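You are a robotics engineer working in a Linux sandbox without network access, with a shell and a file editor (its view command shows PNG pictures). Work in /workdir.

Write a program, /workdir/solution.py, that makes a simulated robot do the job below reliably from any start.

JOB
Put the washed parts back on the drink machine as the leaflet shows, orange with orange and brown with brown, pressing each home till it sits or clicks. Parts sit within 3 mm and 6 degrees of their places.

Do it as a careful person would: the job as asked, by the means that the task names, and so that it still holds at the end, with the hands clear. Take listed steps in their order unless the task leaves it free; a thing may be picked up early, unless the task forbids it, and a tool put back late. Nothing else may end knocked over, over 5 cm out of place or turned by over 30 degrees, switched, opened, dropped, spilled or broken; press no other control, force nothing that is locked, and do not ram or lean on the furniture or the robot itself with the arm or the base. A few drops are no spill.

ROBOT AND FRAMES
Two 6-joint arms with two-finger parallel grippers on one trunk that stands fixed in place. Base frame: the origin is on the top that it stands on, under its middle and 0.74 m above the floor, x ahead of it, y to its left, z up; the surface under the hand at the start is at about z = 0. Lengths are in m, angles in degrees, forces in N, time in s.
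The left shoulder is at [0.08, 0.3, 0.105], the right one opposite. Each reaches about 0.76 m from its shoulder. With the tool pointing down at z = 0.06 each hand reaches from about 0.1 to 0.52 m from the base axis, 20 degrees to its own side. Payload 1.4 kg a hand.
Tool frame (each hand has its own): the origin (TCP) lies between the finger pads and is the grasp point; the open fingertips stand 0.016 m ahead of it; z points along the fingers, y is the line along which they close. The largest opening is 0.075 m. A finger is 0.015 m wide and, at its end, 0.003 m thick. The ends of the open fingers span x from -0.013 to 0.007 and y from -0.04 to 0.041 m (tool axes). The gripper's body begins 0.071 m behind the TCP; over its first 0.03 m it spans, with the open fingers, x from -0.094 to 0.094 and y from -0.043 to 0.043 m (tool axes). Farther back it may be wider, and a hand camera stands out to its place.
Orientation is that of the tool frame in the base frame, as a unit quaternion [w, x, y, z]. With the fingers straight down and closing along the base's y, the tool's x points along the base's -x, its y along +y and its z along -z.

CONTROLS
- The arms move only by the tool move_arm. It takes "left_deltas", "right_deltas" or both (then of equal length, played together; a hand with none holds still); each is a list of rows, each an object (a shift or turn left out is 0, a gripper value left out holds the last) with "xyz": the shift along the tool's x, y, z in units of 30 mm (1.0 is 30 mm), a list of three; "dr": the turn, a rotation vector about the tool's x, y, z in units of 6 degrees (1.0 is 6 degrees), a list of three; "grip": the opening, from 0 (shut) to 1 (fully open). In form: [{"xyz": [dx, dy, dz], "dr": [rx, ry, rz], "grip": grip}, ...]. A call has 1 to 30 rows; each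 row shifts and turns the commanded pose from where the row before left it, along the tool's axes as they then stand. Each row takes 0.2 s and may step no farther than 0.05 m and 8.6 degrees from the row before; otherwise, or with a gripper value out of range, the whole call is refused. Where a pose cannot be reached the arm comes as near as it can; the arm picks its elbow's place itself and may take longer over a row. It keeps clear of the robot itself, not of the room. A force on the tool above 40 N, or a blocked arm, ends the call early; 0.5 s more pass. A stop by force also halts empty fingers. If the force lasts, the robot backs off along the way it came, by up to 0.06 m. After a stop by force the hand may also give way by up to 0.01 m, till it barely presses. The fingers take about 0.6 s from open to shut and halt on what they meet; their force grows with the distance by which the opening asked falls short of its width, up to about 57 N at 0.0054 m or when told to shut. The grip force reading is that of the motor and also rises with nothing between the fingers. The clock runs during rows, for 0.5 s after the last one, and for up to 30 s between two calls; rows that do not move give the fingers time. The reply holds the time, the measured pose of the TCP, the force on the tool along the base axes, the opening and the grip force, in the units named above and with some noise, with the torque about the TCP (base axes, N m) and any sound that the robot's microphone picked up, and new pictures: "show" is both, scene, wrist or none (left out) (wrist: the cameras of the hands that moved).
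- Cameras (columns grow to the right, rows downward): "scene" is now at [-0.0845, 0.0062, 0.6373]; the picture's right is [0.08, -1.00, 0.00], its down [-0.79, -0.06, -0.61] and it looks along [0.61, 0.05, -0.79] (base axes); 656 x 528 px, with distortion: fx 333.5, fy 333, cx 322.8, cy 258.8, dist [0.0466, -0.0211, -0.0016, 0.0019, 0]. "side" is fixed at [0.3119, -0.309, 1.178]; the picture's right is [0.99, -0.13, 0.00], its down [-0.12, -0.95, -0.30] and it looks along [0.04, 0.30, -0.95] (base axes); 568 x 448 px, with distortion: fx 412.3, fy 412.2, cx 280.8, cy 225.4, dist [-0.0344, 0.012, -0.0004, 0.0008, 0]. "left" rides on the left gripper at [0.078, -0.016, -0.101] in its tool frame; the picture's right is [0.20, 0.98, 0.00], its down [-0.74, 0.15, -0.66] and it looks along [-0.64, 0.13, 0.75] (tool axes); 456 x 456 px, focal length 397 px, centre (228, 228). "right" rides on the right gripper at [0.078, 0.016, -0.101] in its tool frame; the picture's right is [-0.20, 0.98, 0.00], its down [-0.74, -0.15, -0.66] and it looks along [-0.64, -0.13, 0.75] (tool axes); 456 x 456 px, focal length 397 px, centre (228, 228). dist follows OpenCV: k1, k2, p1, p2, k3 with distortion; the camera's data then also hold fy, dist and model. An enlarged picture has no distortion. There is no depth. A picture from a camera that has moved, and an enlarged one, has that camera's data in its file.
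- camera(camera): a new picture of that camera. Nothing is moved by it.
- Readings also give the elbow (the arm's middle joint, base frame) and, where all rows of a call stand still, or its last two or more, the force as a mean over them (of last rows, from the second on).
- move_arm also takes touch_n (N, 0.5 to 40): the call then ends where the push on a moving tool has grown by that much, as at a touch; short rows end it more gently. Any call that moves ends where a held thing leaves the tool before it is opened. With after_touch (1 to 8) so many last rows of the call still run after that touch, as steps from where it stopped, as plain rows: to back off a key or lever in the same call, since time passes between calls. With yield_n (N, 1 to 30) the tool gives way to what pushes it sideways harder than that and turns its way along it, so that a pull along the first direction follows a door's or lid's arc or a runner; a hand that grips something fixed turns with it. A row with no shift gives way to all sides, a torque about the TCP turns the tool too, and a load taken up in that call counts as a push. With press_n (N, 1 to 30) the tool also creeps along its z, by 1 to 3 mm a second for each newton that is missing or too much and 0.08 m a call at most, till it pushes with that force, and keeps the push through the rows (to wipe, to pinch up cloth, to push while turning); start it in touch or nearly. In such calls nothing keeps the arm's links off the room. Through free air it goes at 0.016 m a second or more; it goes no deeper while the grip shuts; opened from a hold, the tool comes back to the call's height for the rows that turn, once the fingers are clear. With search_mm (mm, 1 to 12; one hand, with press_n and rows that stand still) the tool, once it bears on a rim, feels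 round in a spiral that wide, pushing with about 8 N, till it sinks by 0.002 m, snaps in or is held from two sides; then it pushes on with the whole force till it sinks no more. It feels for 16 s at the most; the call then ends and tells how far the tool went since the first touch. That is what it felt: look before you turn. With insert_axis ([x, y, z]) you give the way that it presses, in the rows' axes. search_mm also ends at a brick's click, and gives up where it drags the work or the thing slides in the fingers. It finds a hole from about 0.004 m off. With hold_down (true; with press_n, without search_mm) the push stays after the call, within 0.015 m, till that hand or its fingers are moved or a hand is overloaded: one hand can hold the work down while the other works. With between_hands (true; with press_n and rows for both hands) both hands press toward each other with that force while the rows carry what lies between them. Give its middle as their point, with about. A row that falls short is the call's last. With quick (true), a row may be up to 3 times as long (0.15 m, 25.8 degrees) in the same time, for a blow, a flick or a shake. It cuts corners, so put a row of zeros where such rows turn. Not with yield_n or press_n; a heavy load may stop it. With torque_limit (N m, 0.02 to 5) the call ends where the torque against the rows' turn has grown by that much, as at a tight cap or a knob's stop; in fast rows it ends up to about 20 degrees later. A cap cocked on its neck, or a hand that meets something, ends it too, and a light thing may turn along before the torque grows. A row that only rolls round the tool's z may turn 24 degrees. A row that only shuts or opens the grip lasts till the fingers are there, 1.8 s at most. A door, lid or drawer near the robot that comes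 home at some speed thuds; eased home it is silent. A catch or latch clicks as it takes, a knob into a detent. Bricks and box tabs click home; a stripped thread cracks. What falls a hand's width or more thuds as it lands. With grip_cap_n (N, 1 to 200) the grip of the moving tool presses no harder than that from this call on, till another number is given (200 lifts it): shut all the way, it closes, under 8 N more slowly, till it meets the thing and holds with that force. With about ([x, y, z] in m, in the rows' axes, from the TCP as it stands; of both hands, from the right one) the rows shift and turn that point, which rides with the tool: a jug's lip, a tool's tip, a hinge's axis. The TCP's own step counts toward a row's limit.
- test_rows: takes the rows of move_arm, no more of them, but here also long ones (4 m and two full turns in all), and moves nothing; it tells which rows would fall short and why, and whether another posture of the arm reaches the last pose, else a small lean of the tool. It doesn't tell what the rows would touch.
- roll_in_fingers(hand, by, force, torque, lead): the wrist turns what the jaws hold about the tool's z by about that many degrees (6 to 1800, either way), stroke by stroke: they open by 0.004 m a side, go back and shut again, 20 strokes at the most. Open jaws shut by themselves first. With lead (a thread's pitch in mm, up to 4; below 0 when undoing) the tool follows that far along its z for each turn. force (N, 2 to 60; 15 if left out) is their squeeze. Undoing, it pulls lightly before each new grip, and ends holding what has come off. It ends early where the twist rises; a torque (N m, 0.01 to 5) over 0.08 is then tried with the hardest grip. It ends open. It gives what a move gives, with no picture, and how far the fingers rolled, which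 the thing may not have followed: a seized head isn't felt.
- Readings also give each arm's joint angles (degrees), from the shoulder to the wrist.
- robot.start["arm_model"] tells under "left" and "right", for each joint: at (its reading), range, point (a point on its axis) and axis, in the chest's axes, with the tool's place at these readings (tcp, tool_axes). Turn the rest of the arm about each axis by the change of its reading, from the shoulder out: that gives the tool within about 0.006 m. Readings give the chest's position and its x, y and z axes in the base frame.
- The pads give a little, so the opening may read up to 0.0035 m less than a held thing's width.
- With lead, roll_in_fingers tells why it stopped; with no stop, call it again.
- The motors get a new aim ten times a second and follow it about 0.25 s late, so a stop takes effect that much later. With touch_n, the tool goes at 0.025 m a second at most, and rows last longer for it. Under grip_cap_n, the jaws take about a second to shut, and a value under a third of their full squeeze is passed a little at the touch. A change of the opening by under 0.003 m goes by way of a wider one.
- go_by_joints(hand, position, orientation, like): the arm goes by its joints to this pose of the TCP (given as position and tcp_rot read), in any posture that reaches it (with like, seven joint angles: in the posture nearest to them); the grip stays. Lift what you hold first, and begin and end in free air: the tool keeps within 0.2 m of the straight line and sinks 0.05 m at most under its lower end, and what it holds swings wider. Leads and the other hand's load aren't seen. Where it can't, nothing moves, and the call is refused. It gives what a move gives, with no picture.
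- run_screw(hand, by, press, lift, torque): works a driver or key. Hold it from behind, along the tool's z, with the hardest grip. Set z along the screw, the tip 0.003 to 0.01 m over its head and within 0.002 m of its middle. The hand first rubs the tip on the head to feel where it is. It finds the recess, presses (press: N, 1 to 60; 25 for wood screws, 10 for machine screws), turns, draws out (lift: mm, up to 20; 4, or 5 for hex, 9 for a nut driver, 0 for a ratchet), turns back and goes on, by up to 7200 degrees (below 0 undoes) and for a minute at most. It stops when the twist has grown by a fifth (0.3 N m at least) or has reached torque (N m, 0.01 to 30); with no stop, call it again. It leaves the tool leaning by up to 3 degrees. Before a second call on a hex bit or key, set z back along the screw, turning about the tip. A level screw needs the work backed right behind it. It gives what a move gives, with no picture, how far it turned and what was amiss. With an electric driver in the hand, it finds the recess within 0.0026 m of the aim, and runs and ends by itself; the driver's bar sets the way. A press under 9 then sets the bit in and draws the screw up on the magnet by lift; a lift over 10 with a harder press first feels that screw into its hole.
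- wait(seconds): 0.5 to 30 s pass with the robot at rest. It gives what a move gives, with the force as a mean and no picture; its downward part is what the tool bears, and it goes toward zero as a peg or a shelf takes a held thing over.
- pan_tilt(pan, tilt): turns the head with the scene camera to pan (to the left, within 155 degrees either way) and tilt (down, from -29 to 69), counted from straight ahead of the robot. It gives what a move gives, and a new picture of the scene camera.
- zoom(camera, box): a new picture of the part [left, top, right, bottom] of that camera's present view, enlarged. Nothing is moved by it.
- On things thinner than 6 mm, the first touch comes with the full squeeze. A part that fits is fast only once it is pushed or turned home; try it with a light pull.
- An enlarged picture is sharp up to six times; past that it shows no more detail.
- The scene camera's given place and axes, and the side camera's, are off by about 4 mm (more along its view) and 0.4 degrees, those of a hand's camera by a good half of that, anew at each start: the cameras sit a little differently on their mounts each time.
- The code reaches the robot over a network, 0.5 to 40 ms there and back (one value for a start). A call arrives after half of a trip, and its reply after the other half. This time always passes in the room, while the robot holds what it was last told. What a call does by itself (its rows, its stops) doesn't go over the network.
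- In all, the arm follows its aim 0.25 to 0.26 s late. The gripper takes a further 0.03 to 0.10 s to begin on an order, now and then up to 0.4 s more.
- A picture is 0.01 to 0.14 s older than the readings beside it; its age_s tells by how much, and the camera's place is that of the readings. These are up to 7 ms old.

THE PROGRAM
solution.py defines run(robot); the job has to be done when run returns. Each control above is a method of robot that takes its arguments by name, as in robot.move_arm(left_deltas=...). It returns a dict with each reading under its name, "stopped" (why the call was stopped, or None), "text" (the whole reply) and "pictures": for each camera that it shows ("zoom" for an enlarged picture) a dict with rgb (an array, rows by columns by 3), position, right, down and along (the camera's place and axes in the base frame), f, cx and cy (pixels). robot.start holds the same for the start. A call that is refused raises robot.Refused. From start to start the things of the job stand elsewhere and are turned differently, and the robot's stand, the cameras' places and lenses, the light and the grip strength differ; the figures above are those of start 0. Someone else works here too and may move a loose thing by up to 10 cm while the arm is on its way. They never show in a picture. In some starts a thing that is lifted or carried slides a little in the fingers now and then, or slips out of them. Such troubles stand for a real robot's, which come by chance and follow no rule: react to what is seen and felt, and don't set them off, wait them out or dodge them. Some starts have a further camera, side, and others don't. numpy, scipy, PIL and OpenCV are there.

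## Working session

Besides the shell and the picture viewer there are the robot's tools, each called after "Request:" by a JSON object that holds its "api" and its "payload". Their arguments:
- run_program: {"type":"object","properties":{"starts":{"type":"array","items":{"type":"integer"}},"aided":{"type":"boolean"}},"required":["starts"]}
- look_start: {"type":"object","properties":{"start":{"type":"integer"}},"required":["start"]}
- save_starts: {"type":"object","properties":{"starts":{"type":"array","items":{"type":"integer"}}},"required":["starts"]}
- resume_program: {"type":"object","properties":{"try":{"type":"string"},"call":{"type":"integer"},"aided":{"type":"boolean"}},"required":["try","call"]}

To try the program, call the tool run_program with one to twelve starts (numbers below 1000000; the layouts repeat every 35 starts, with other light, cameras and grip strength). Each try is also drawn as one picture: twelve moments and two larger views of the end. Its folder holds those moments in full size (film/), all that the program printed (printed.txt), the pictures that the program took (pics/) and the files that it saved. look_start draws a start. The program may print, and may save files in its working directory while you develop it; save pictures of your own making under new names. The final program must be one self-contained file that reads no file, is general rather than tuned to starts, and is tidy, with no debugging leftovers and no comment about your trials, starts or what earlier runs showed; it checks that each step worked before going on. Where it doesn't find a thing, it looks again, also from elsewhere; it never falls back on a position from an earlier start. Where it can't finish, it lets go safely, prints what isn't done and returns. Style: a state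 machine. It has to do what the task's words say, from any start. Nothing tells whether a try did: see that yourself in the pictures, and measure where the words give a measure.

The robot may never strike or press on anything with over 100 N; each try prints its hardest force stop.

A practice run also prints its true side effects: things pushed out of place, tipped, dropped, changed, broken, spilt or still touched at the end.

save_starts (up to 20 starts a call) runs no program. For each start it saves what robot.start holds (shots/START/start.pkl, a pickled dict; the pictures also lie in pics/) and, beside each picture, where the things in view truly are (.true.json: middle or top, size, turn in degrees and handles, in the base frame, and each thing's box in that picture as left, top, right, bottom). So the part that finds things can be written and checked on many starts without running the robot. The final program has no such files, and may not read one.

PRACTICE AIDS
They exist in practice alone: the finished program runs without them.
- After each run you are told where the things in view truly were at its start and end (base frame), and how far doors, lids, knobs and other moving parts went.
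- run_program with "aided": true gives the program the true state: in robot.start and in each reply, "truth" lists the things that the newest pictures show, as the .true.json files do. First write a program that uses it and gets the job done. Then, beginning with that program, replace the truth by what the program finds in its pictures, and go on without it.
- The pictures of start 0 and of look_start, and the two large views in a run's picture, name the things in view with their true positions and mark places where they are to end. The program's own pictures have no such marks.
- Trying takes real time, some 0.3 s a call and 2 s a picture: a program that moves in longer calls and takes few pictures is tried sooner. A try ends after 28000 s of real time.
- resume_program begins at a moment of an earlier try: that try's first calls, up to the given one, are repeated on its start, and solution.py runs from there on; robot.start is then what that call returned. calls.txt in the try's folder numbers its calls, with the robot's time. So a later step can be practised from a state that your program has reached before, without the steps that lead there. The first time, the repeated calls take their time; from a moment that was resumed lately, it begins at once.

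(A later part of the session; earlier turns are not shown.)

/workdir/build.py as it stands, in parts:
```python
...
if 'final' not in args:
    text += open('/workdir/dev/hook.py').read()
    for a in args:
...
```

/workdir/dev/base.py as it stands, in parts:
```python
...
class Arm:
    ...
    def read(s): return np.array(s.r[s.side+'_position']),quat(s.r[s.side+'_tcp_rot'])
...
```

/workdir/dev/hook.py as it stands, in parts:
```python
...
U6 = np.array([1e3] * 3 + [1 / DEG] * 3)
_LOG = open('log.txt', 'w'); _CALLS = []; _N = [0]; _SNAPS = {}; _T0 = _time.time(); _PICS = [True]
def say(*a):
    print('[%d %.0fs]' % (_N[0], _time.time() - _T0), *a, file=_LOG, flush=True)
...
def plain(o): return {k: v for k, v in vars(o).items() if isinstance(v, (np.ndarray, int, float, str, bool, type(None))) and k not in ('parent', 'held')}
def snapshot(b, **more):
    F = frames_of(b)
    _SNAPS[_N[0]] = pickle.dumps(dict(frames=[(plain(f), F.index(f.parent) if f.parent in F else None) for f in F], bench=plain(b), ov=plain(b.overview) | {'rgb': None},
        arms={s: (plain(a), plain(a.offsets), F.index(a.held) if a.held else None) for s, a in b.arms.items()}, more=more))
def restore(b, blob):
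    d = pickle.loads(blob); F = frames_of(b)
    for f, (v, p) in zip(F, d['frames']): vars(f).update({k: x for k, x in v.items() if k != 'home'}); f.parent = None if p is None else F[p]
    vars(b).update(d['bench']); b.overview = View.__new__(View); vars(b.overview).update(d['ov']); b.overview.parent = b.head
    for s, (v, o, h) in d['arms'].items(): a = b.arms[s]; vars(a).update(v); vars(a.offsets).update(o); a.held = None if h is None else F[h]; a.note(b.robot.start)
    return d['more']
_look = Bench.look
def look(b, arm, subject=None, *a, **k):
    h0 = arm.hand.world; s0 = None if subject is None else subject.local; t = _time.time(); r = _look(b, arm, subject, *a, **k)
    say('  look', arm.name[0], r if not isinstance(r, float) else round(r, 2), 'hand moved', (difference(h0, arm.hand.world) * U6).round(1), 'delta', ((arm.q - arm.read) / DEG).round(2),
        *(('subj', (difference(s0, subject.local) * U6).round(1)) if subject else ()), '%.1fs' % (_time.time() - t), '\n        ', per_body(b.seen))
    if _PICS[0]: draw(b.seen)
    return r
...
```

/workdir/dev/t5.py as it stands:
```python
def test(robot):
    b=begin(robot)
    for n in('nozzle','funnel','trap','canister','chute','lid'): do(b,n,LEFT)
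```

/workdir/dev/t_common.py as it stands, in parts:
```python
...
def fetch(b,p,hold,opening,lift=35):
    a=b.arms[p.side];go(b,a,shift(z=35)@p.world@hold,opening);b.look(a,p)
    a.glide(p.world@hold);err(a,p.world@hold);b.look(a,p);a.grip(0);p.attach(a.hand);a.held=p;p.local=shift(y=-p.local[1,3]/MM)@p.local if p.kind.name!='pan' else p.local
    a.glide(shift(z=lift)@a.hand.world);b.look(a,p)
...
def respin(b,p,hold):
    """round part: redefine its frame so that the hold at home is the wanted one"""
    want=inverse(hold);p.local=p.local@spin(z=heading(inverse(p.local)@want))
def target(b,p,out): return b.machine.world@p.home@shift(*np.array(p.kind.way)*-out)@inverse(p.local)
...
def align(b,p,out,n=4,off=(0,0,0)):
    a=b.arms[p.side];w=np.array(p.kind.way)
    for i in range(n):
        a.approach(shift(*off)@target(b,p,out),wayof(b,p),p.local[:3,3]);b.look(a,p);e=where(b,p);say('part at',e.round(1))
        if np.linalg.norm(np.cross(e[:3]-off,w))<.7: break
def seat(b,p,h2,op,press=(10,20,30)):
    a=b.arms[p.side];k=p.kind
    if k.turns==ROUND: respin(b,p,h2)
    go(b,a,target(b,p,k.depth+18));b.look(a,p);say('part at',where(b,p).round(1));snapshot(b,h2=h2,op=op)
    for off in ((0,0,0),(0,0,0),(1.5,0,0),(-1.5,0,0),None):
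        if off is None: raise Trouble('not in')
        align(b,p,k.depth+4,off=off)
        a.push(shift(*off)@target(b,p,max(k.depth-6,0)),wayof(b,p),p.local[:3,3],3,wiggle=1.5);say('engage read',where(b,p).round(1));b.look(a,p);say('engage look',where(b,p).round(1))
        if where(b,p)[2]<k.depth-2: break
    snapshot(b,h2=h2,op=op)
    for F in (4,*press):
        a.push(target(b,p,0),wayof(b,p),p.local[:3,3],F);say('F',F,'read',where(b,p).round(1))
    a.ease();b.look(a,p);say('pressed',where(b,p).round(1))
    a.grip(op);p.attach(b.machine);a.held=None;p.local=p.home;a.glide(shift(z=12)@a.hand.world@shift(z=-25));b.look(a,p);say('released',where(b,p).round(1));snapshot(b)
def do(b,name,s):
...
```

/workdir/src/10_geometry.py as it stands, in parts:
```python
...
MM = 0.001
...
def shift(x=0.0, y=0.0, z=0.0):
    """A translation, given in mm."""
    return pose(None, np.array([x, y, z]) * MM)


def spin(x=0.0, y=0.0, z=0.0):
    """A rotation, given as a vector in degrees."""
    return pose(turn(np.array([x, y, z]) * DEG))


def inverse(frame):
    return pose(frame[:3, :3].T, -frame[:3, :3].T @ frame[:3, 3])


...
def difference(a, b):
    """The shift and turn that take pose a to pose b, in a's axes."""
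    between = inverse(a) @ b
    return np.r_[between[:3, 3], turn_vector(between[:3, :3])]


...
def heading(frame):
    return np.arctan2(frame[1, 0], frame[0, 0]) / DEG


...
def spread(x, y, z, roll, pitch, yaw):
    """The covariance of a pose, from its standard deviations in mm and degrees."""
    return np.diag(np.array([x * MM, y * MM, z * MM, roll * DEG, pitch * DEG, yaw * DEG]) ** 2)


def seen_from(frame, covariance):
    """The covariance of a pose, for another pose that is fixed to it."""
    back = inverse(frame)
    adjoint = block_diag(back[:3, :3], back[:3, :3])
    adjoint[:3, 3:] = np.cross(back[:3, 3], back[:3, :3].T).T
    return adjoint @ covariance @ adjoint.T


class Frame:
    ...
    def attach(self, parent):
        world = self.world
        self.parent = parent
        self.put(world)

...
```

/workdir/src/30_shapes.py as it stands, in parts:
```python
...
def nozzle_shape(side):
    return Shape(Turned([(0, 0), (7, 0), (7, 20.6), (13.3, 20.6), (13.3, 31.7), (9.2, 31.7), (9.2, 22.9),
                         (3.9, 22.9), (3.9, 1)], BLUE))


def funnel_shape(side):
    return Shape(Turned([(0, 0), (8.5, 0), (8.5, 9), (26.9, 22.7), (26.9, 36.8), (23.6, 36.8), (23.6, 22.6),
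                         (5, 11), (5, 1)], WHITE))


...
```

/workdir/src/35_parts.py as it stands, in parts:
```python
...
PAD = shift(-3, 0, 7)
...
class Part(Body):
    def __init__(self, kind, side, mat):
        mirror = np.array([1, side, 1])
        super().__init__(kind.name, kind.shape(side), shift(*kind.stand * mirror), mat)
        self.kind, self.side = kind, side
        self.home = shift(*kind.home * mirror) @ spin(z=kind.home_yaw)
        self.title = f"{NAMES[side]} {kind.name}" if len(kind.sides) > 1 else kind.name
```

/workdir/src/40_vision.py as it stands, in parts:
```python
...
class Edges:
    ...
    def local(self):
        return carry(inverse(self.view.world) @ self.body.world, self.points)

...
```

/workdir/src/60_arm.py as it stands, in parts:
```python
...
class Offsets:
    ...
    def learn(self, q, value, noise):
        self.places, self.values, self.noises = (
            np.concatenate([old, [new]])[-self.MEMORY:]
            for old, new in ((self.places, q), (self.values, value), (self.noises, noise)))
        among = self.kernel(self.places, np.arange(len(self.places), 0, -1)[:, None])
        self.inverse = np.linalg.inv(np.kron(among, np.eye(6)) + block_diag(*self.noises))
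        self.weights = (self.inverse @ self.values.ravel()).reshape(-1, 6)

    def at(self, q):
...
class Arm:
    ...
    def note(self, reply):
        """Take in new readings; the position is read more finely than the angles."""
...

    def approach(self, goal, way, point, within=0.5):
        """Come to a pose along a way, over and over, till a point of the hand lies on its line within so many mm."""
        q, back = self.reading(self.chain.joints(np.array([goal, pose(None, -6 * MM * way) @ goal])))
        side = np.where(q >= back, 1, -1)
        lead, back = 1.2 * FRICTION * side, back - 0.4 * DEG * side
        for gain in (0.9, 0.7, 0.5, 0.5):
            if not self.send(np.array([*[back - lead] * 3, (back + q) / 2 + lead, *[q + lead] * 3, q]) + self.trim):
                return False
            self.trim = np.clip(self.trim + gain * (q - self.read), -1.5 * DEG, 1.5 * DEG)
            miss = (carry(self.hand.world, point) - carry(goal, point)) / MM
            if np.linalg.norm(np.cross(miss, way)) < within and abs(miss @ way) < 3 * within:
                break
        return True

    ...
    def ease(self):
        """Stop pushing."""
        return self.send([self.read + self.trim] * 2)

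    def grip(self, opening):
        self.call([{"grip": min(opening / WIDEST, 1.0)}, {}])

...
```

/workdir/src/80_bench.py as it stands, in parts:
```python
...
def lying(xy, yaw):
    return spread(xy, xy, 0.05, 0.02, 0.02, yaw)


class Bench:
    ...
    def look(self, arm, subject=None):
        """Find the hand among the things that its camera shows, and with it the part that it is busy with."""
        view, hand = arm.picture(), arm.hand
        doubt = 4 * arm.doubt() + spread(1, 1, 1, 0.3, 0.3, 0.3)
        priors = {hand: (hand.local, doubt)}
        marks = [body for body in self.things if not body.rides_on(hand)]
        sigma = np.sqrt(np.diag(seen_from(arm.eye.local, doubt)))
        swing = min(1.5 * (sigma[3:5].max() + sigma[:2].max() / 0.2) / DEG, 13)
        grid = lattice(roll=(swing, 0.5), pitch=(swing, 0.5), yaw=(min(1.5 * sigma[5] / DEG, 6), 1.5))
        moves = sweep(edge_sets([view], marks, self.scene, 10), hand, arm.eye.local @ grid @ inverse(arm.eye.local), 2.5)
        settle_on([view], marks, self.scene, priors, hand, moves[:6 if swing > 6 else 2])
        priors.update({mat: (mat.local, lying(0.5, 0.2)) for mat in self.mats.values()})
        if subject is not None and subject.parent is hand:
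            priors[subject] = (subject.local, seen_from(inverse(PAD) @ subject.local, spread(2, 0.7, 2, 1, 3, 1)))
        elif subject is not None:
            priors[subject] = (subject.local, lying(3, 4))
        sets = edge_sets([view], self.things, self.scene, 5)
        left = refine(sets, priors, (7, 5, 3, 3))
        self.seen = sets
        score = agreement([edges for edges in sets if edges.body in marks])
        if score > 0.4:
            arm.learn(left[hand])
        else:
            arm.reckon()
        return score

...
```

View /workdir/pics/b.png

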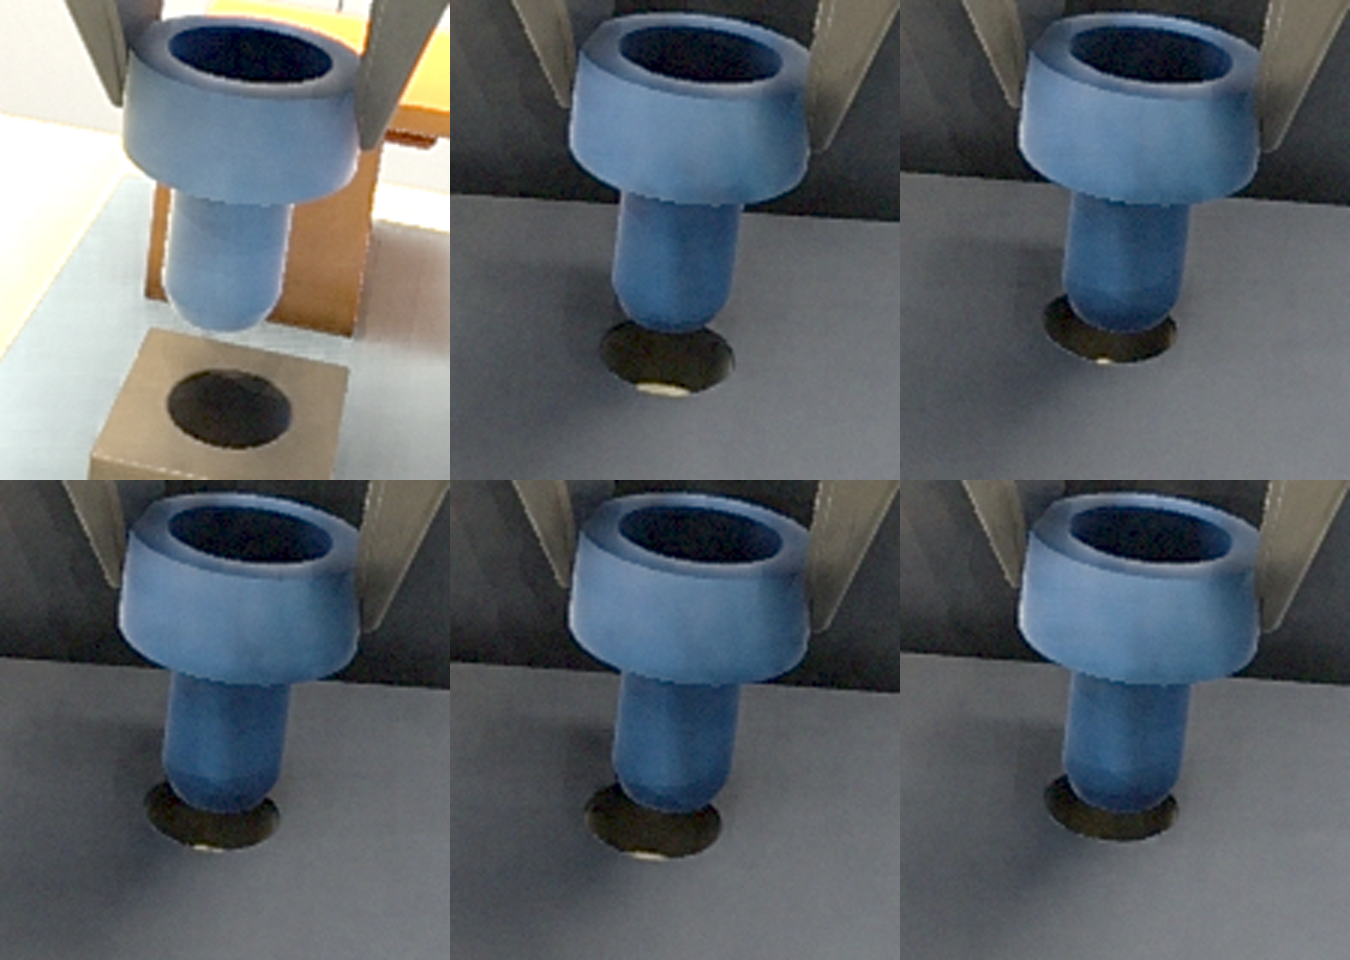

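```bash
cd /workdir
python3 - <<'E'
p='/workdir/src/30_shapes.py';s=open(p).read()
s=s.replace("[(0, 0), (7, 0), (7, 20.6), (13.3, 20.6)","[(0, 0), (5, 0), (7, 3), (7, 20.6), (13.3, 20.6)")
s=s.replace("[(0, 0), (8.5, 0), (8.5, 9), (26.9, 22.7)","[(0, 0), (6.6, 0), (8.6, 3), (8.6, 9), (26.9, 22.7)")
open(p,'w').write(s)
p='/workdir/src/60_arm.py';s=open(p).read()
s=s.replace("within=0.5","within=0.8")
s=s.replace('''            for old, new in ((self.places, q), (self.values, value), (self.noises, noise)))
''','''            for old, new in ((self.places, q), (self.values, value), (self.noises, noise)))
        self.solve()

    def solve(self):
''')
open(p,'w').write(s)
p='/workdir/src/80_bench.py';s=open(p).read()
s=s.replace('''            priors[subject] = (subject.local, seen_from(inverse(PAD) @ subject.local, spread(2, 0.7, 2, 1, 3, 1)))
        elif subject is not None:
            priors[subject] = (subject.local, lying(3, 4))
''','''            priors[subject] = (subject.taken, seen_from(inverse(PAD) @ subject.local, spread(0.3, 0.7, 0.3, 1, 1, 1)))
        elif subject is not None:
            priors[subject] = (subject.local, subject.doubt)
''')
s=s.replace('''        self.seen = sets
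        score''','''        self.seen = sets
        if subject is not None and subject.parent is not hand:
            subject.doubt = left[subject] + lying(0.2, 0.3)
        score''')
open(p,'w').write(s)
p='/workdir/src/35_parts.py';s=open(p).read()
s=s.replace("        self.kind, self.side = kind, side\n","        self.kind, self.side = kind, side\n        self.doubt, self.taken = spread(2, 2, 0.05, 0.02, 0.02, 3), None\n")
open(p,'w').write(s)
p='/workdir/dev/hook.py';s=open(p).read()
s=s.replace("def snapshot(b, **more):","def snapshot(b, key=None, **more):").replace("_SNAPS[_N[0]] = pickle","_SNAPS[key or _N[0]] = pickle")
s=s.replace("(plain(a), plain(a.offsets),","(plain(a), plain(a.offsets) | {'inverse': None},")
s=s.replace("vars(a.offsets).update(o); ","vars(a.offsets).update(o); len(a.offsets.places) and a.offsets.solve(); ")
s=s.replace("a.note(b.robot.start)\n","note and a.note(b.robot.start)\n").replace("def restore(b, blob):","def restore(b, blob, note=True):")
s=s.replace("t = _time.time(); r = _look(b, arm, subject, *a, **k)","t = _time.time(); snapshot(b, ('pre', _N[0] + 1)); r = _look(b, arm, subject, *a, **k)\n    snapshot(b, ('look', _N[0]), side=arm.side, subject=subject and b.parts.index(subject), eye=b.seen[0].view.world if b.seen else None, tag=TAG[0]); TAG[0] = ''")
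s=s.replace("_PICS = [True]","_PICS = [True]; TAG = ['']")
s=s.replace("b.seen[0].view.world if b.seen else None","b.eye_seen")
open(p,'w').write(s)
p='/workdir/src/80_bench.py';s=open(p).read()
s=s.replace("        self.seen = sets\n        if subj","        self.seen, self.eye_seen = sets, view.world\n        if subj")
open(p,'w').write(s)
p='/workdir/dev/t_common.py';s=open(p).read()
s=s.replace("b.look(a,p);a.grip(0);p.attach(a.hand);a.held=p;p.local=shift(y=-p.local[1,3]/MM)@p.local if p.kind.name!='pan' else p.local","a.grip(0);p.doubt=p.doubt+seen_from(inverse(a.hand.world)@p.world,spread(.1,1.5,.1,.01,.01,2));TAG[0]='closed';b.look(a,p);p.attach(a.hand);a.held=p;p.taken=p.local;say('in hand',(difference(inverse(hold),p.local)*U6).round(1))")
s=s.replace("want=inverse(hold);p.local=p.local@spin(z=heading(inverse(p.local)@want))","r=spin(z=heading(inverse(p.local)@inverse(hold)));p.local=p.local@r;p.taken=p.taken@r")
s=s.replace("<.7: break","<1: break")
s=s.replace("a.ease();b.look(a,p)","a.ease();TAG[0]='seated';b.look(a,p)").replace("p.local=p.home;","p.local=p.home;p.doubt=spread(1,1,2,1,1,1);")
s=s.replace("for off in ((0,0,0),(0,0,0),(1.5,0,0),(-1.5,0,0),None)","for off in ((0,0,0),(-2,0,0),(2,0,0),(-4,0,0),None)")
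open(p,'w').write(s)
E
python3 build.py dev/t_common.py dev/t5.py
```

```text
1368 lines
```

Request:
{"api": "run_program", "payload": {"starts": [3]}}

```text
start 3: the program ran to its end; ended at 267 s after 124 calls; force stops 0; side effects: dm can0 is still touched; picture: runs/015_start3/film.png
truly, at the start (base frame, m): mixing funnel middle [0.26, 0.288, 0.028], turned -90.0 degrees; steam trap middle [0.265, 0.205, 0.016], turned -90.0 degrees; auger middle [0.4, 0.225, 0.023], turned -90.0 degrees; mixing funnel middle [0.26, -0.227, 0.028], turned -96.0 degrees; steam trap middle [0.274, -0.145, 0.016], turned -96.0 degrees; auger middle [0.406, -0.179, 0.023], turned -96.0 degrees; drip pan middle [0.54, 0.29, 0.017], turned -90.0 degrees; drip grille middle [0.535, -0.289, 0.019], turned -96.0 degrees; front panel middle [0.435, -0.142, 0.036], turned -6.0 degrees; outlet nozzle middle [0.26, 0.355, 0.025], turned -90.0 degrees; orange canister middle [0.4, 0.298, 0.048], turned -90.0 degrees; powder chute middle [0.262, 0.428, 0.03], turned -90.0 degrees; canister lid middle [0.405, 0.395, 0.019], turned -90.0 degrees; outlet nozzle middle [0.253, -0.294, 0.025], turned -96.0 degrees; cocoa canister middle [0.398, -0.252, 0.048], turned -96.0 degrees; powder chute middle [0.247, -0.367, 0.03], turned -96.0 degrees
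truly, at the end (base frame, m): mixing funnel middle [0.289, 0.09, 0.148], turned -45.0 degrees; steam trap middle [0.289, 0.091, 0.168], turned -15.0 degrees; auger middle [0.4, 0.225, 0.023], turned -90.0 degrees; mixing funnel middle [0.26, -0.227, 0.028], turned -96.0 degrees; steam trap middle [0.274, -0.145, 0.016], turned -96.0 degrees; auger middle [0.406, -0.179, 0.023], turned -96.0 degrees; drip pan middle [0.54, 0.29, 0.017], turned -90.0 degrees; drip grille middle [0.535, -0.289, 0.019], turned -96.0 degrees; front panel middle [0.435, -0.142, 0.036], turned -6.0 degrees; outlet nozzle middle [0.289, 0.09, 0.121], turned 165.0 degrees; orange canister middle [0.371, 0.092, 0.22], turned -89.0 degrees; powder chute middle [0.262, 0.428, 0.03], turned -90.0 degrees; canister lid middle [0.405, 0.395, 0.019], turned -90.0 degrees; outlet nozzle middle [0.253, -0.294, 0.025], turned -96.0 degrees; cocoa canister middle [0.398, -0.252, 0.048], turned -96.0 degrees; powder chute middle [0.247, -0.367, 0.03], turned -96.0 degrees
^^^^^^^^^^^^^
  File "solution.py", line 1368, in test
    for n in('nozzle','funnel','trap','canister','chute','lid'): do(b,n,LEFT)
                                                                 ~~^^^^^^^^^^
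  File "solution.py", line 1364, in do
    p=part_of(b,name,s);say('=====',p.title);h,h2,op=choose(b,p);fetch(b,p,h,op);seat(b,p,h2,op)
                                                                                 ~~~~^^^^^^^^^^^
  File "solution.py", line 1354, in seat
    if off is None: raise Trouble('not in')
                    ^^^^^^^^^^^^^^^^^^^^^^^
<run_path>.Trouble: not in
```

```bash
cd /workdir && ./lg 015 | sed -n '/=====/,$p' | grep -v "^\[[0-9]* [0-9]*s\] \(route\|err\|look\|\. . 8 \)" | head -170
```

```text
[20 42s] ===== left nozzle
[20 43s] choose left nozzle 7 [1.2 1.1 1.1 1.1 1.2 1.2 1.2 1.2 1.3 1.3] [inf inf 4.7 4. 3.7 3.6 3.5 3.4 3.4 3.4] 6 23
[21 44s] . l 12 t 45.7 F [-2.1, 0.1, -0.7] w 43.0/0
[23 48s] . l 6 t 49.0 F [-0.4, 0.6, 0.6] w 43.0/0
[24 49s] . l 2 t 50.1 F [1.0, 1.0, 2.2] w 24.7/56
[25 50s] in hand [-0.4 0.9 -0.5 0.5 0.2 0.1]
[26 52s] . l 6 t 52.7 F [-0.1, 1.5, -1.2] w 24.7/56
[28 69s] . l 28 t 64.7 F [-1.0, -0.3, -0.8] w 24.7/56
[29 71s] part at [-5.1 0.3 34.4 0.7 -0.3 -0.2]
[31 75s] part at [0.9 -0.1 22.3 0.3 0.2 0.1]
[32 80s] . l 20 t 73.7 F [0.4, 1.0, 0.2] w 24.7/56
[32 80s] engage read [0.1 1.1 12.6 0.4 0.4 0.2]
[33 81s] engage look [0.3 0.7 13.1 0.3 0.2 0. ]
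[34 85s] . l 10 t 76.9 F [1.7, -0.8, 2.6] w 24.7/56
[34 85s] F 4 read [0.4 -0.2 2. -0.1 -0.1 -0.1]
[35 87s] . l 7 t 78.9 F [1.7, -2.5, 10.1] w 24.7/57 heard: snap
[35 87s] F 10 read [0.6 0.2 0.3 0. 0.1 -0. ]
[36 89s] F 20 read [-2.5 2.7 -3.5 0.7 0.8 -0.1]
[37 92s] . l 13 t 84.1 F [1.8, -2.8, 28.5] w 24.7/56
[37 92s] F 30 read [-3.3 3.8 -7.1 1.3 1.4 -0.2]
[38 93s] . l 5 t 85.7 F [-2.3, 1.1, 1.5] w 24.7/56
[39 95s] pressed [1. 0.3 1. 0. -0. 0. ]
[40 96s] . l 2 t 87.5 F [-0.3, 0.5, 1.2] w 42.8/0
[41 97s] . l 6 t 89.3 F [0.4, -0.8, -0.8] w 42.8/0
[42 98s] released [-0.3 0.3 1.5 0. -0.3 0. ]
[42 98s] ===== left funnel
[42 98s] choose left funnel 9 [0.9 0.9 0.9 0.9 0.9 0.9 1. 1. 1. 1. ] [inf inf 3.4 1.9 1.4 1.2 1. 1. 0.9 0.9] 20 23
[43 103s] . l 16 t 95.8 F [0.0, -0.1, 0.3] w 69.7/0
[45 112s] . l 6 t 102.9 F [-1.7, -1.4, -0.6] w 69.7/0
[46 113s] . l 2 t 104.0 F [-1.9, -1.2, -0.1] w 52.8/56
[47 115s] in hand [0.9 -0.8 0.8 0. -0.4 0.1]
[48 117s] . l 6 t 107.5 F [1.0, -0.6, -0.7] w 52.8/56
[50 130s] . l 18 t 117.2 F [0.2, -0.9, -0.3] w 52.8/56
[51 132s] part at [-0.6 0.6 23.8 0.4 0.3 -0.1]
[53 135s] part at [-0.4 -0.3 11.9 0.1 0.4 -0. ]
[54 140s] . l 21 t 125.7 F [0.7, -2.6, 2.9] w 52.8/56
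[54 140s] engage read [-0.5 0.4 2.6 0.1 0.4 0. ]
[55 142s] engage look [-0.6 0.3 2.8 0.2 0.2 0.1]
[56 144s] . l 7 t 128.3 F [0.1, -0.7, 6.7] w 52.8/56
[56 144s] F 4 read [-0.8 -0.3 2.4 0.1 0.1 -0.1]
[57 147s] . l 7 t 130.2 F [-1.9, 0.2, 11.7] w 52.8/56
[57 147s] F 10 read [-1.4 0.1 1.2 -0.2 0.2 -0.2]
[58 150s] . l 9 t 132.6 F [-0.1, -2.3, 18.0] w 52.8/56
[58 150s] F 20 read [-4. 2.9 -5.6 1.1 1.2 -0.3]
[59 154s] . l 14 t 135.9 F [0.2, -1.5, 29.1] w 52.8/56
[59 154s] F 30 read [-5.2 3.8 -7. 1.3 1.5 -0.4]
[60 156s] . l 5 t 137.4 F [-0.7, -0.3, 3.6] w 52.8/56
[61 157s] pressed [-0.8 0.2 2.8 -0.3 -0.2 0.5]
[62 158s] . l 2 t 139.2 F [1.1, 0.7, 1.8] w 69.9/0
[63 159s] . l 6 t 140.9 F [0.3, 0.9, -2.1] w 69.9/0
[64 161s] released [-0.5 -0.1 1.2 -0.3 -0. 0. ]
[64 161s] ===== left trap
[64 161s] choose left trap 8 [2. 3.5 inf inf inf 1.8 1.5 1.4 1.4 1.7] [inf inf 6.3 2.3 1.7 1.4 1.2 1.2 1.1 1. ] 18 23
[65 169s] . l 27 t 150.9 F [1.5, -0.1, 0.8] w 69.9/0
[67 174s] . l 6 t 154.4 F [0.5, 0.1, -0.2] w 69.9/0
[68 175s] . l 2 t 156.0 F [-1.8, -1.1, 0.4] w 52.7/56
[69 177s] in hand [0.6 -3. 0.6 -0.4 0.3 0.2]
[70 179s] . l 6 t 159.4 F [0.0, -0.7, -0.9] w 52.7/56
[72 189s] . l 22 t 168.0 F [0.3, -2.1, 1.7] w 52.7/56
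[73 191s] part at [-3.3 -2.7 24.7 -0.2 0.9 -1. ]
[75 194s] part at [0.3 1.2 7.4 0.5 -0.1 0.2]
[78 199s] part at [-0.5 -0.3 8.1 0. 0.5 -0.1]
[79 205s] . l 21 t 181.7 F [2.5, -4.3, 6.3] w 52.7/56
[79 205s] engage read [1.4 1.2 1.1 0.2 -0.1 0.4]
[80 206s] engage look [1.8 0.7 1.7 0.4 -0.7 0.3]
[81 210s] F 4 read [1.6 0.4 1.3 -0.1 -0.2 0.2]
[82 213s] . l 7 t 186.6 F [1.5, -1.3, 11.2] w 52.7/56
[82 213s] F 10 read [1.2 0.7 0.2 0.1 0. 0.1]
[83 215s] . l 9 t 188.9 F [2.0, -2.7, 19.0] w 52.7/56
[83 215s] F 20 read [-1.2 3.2 -5.4 0.9 0.9 0.1]
[84 219s] . l 13 t 192.1 F [1.6, -0.1, 25.2] w 52.7/56
[84 219s] F 30 read [-2.9 2.9 -7.8 1.4 1.1 -0.2]
[85 221s] . l 5 t 193.6 F [-0.1, 0.6, 1.6] w 52.7/56
[86 223s] pressed [2.2 1.1 1.5 -0.4 -0.6 0.5]
[87 224s] . l 2 t 195.7 F [0.1, 1.4, 1.5] w 69.8/0
[88 225s] . l 6 t 197.4 F [-1.3, 1.1, -3.5] w 69.8/0
[89 226s] released [-0.4 0.8 1.7 -0. 0.3 0. ]
[89 226s] ===== left canister
[89 226s] choose left canister 19 [0.7 0.6 0.5 0.5 0.5 0.6 0.6 0.7 0.8 1.1 1.9 0.8 0.6 0.5 0.5 0.5 0.5 0.6 0.6 0.7 0.9 1.3] [inf inf inf inf 2.3 1.1 0.8 0.6 0.5 0.6 0.7 i
[90 231s] . l 20 t 204.2 F [0.4, 0.8, 0.0] w 69.8/0
[92 234s] . l 6 t 207.3 F [-0.2, -0.7, -0.2] w 69.8/0
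[93 235s] . l 2 t 208.4 F [0.2, 0.1, -0.4] w 55.6/56
[94 237s] in hand [-1.1 -0.3 -0.2 0.1 -0.1 -0.4]
[95 239s] . l 6 t 210.9 F [0.2, 0.1, -3.4] w 55.6/56
[97 244s] . l 17 t 216.3 F [-2.9, 4.1, -6.9] w 55.6/56
[98 245s] part at [-5. 1.3 12.6 1.1 2.1 -0.7]
[103 254s] part at [-0.6 0.7 7.8 0.3 0.2 0. ]
[104 259s] . l 20 t 230.3 F [1.1, -0.4, 3.6] w 55.6/56
[104 259s] engage read [0.1 0.2 5.8 -0.2 -0.5 0.1]
[105 260s] engage look [0.6 0.1 6.5 -0.3 -0.6 0. ]
[109 267s] part at [-2.6 -1.3 8.4 0. 0.3 -0.2]
[111 269s] part at [-2.2 -0.7 9.7 -0.1 0.1 -0.2]
[112 274s] . l 21 t 244.9 F [0.5, 0.2, 3.3] w 55.6/56
[112 274s] engage read [-2.6 0.2 6.6 -0.4 -0.4 -0.1]
[113 276s] engage look [-2.2 0.2 7.2 -0.5 -0.5 -0. ]
[117 282s] part at [1.9 0.8 8.3 0.3 0.2 -0.1]
[118 290s] . l 21 t 256.9 F [0.5, -0.4, 3.8] w 55.6/56
[118 290s] engage read [1.7 -0.2 6.1 -0.2 -0.4 -0.2]
[119 290s] engage look [2.3 0.6 6.7 -0.2 -0.5 -0.1]
[122 297s] part at [-4.5 -0.1 10. -0.2 0.3 -0.1]
[123 304s] . l 21 t 266.9 F [3.6, -3.3, 8.3] w 55.6/56
[123 304s] engage read [-3.1 0.5 7.1 -0.6 -0.6 0.1]
[124 305s] engage look [-3. 0. 7.4 -0.6 -0.6 -0. ]
[124 305s] Traceback (most recent call last):
 File "solution.py", line 1304, in run
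 try: (globals().get('test') or _run)(Proxy(robot))
 File "solution.py", line 1368, in test
 for n in('nozzle','funnel','trap','canister','chute','lid'): do(b,n,LEFT)
 File "solution.py", line 1364, in do
 p=part_of(b,name,s);say('=====',p.title);h,h2,op=choose(b,p);fetch(b,p,h,op);seat(b,p,h2,op)
 File "solution.py", line 1354, in seat
 if off is None: raise Trouble('not in')
<run_path>.Trouble: not in

[124 305s] END
```

```bash
cd /workdir && ls && wc -l src/*.py dev/*.py
```

```text
build.py
dev
lg
mont.py
old
pics
runs
shots
solution.py
src
start0
   120 src/10_geometry.py
   178 src/20_solids.py
   146 src/30_shapes.py
    68 src/35_parts.py
   221 src/40_vision.py
   117 src/50_kinematics.py
   199 src/60_arm.py
    85 src/70_planning.py
    99 src/80_bench.py
    51 dev/base.py
    11 dev/cmdchk.py
    10 dev/errs.py
    46 dev/feas.py
    21 dev/feas2.py
    21 dev/fit0.py
    50 dev/fit1.py
    94 dev/fit2.py
     2 dev/fix.py
    21 dev/hand_fit.py
    73 dev/hook.py
    32 dev/kin.py
     7 dev/layouts.py
    78 dev/models0.py
    11 dev/show2.py
    22 dev/show3.py
    17 dev/stiff.py
    24 dev/t1.py
    12 dev/t2.py
    19 dev/t3.py
    16 dev/t4.py
     3 dev/t5.py
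    57 dev/t_common.py
    30 dev/t_dyn.py
    13 dev/tri.py
    15 dev/util.py
  1989 total
```

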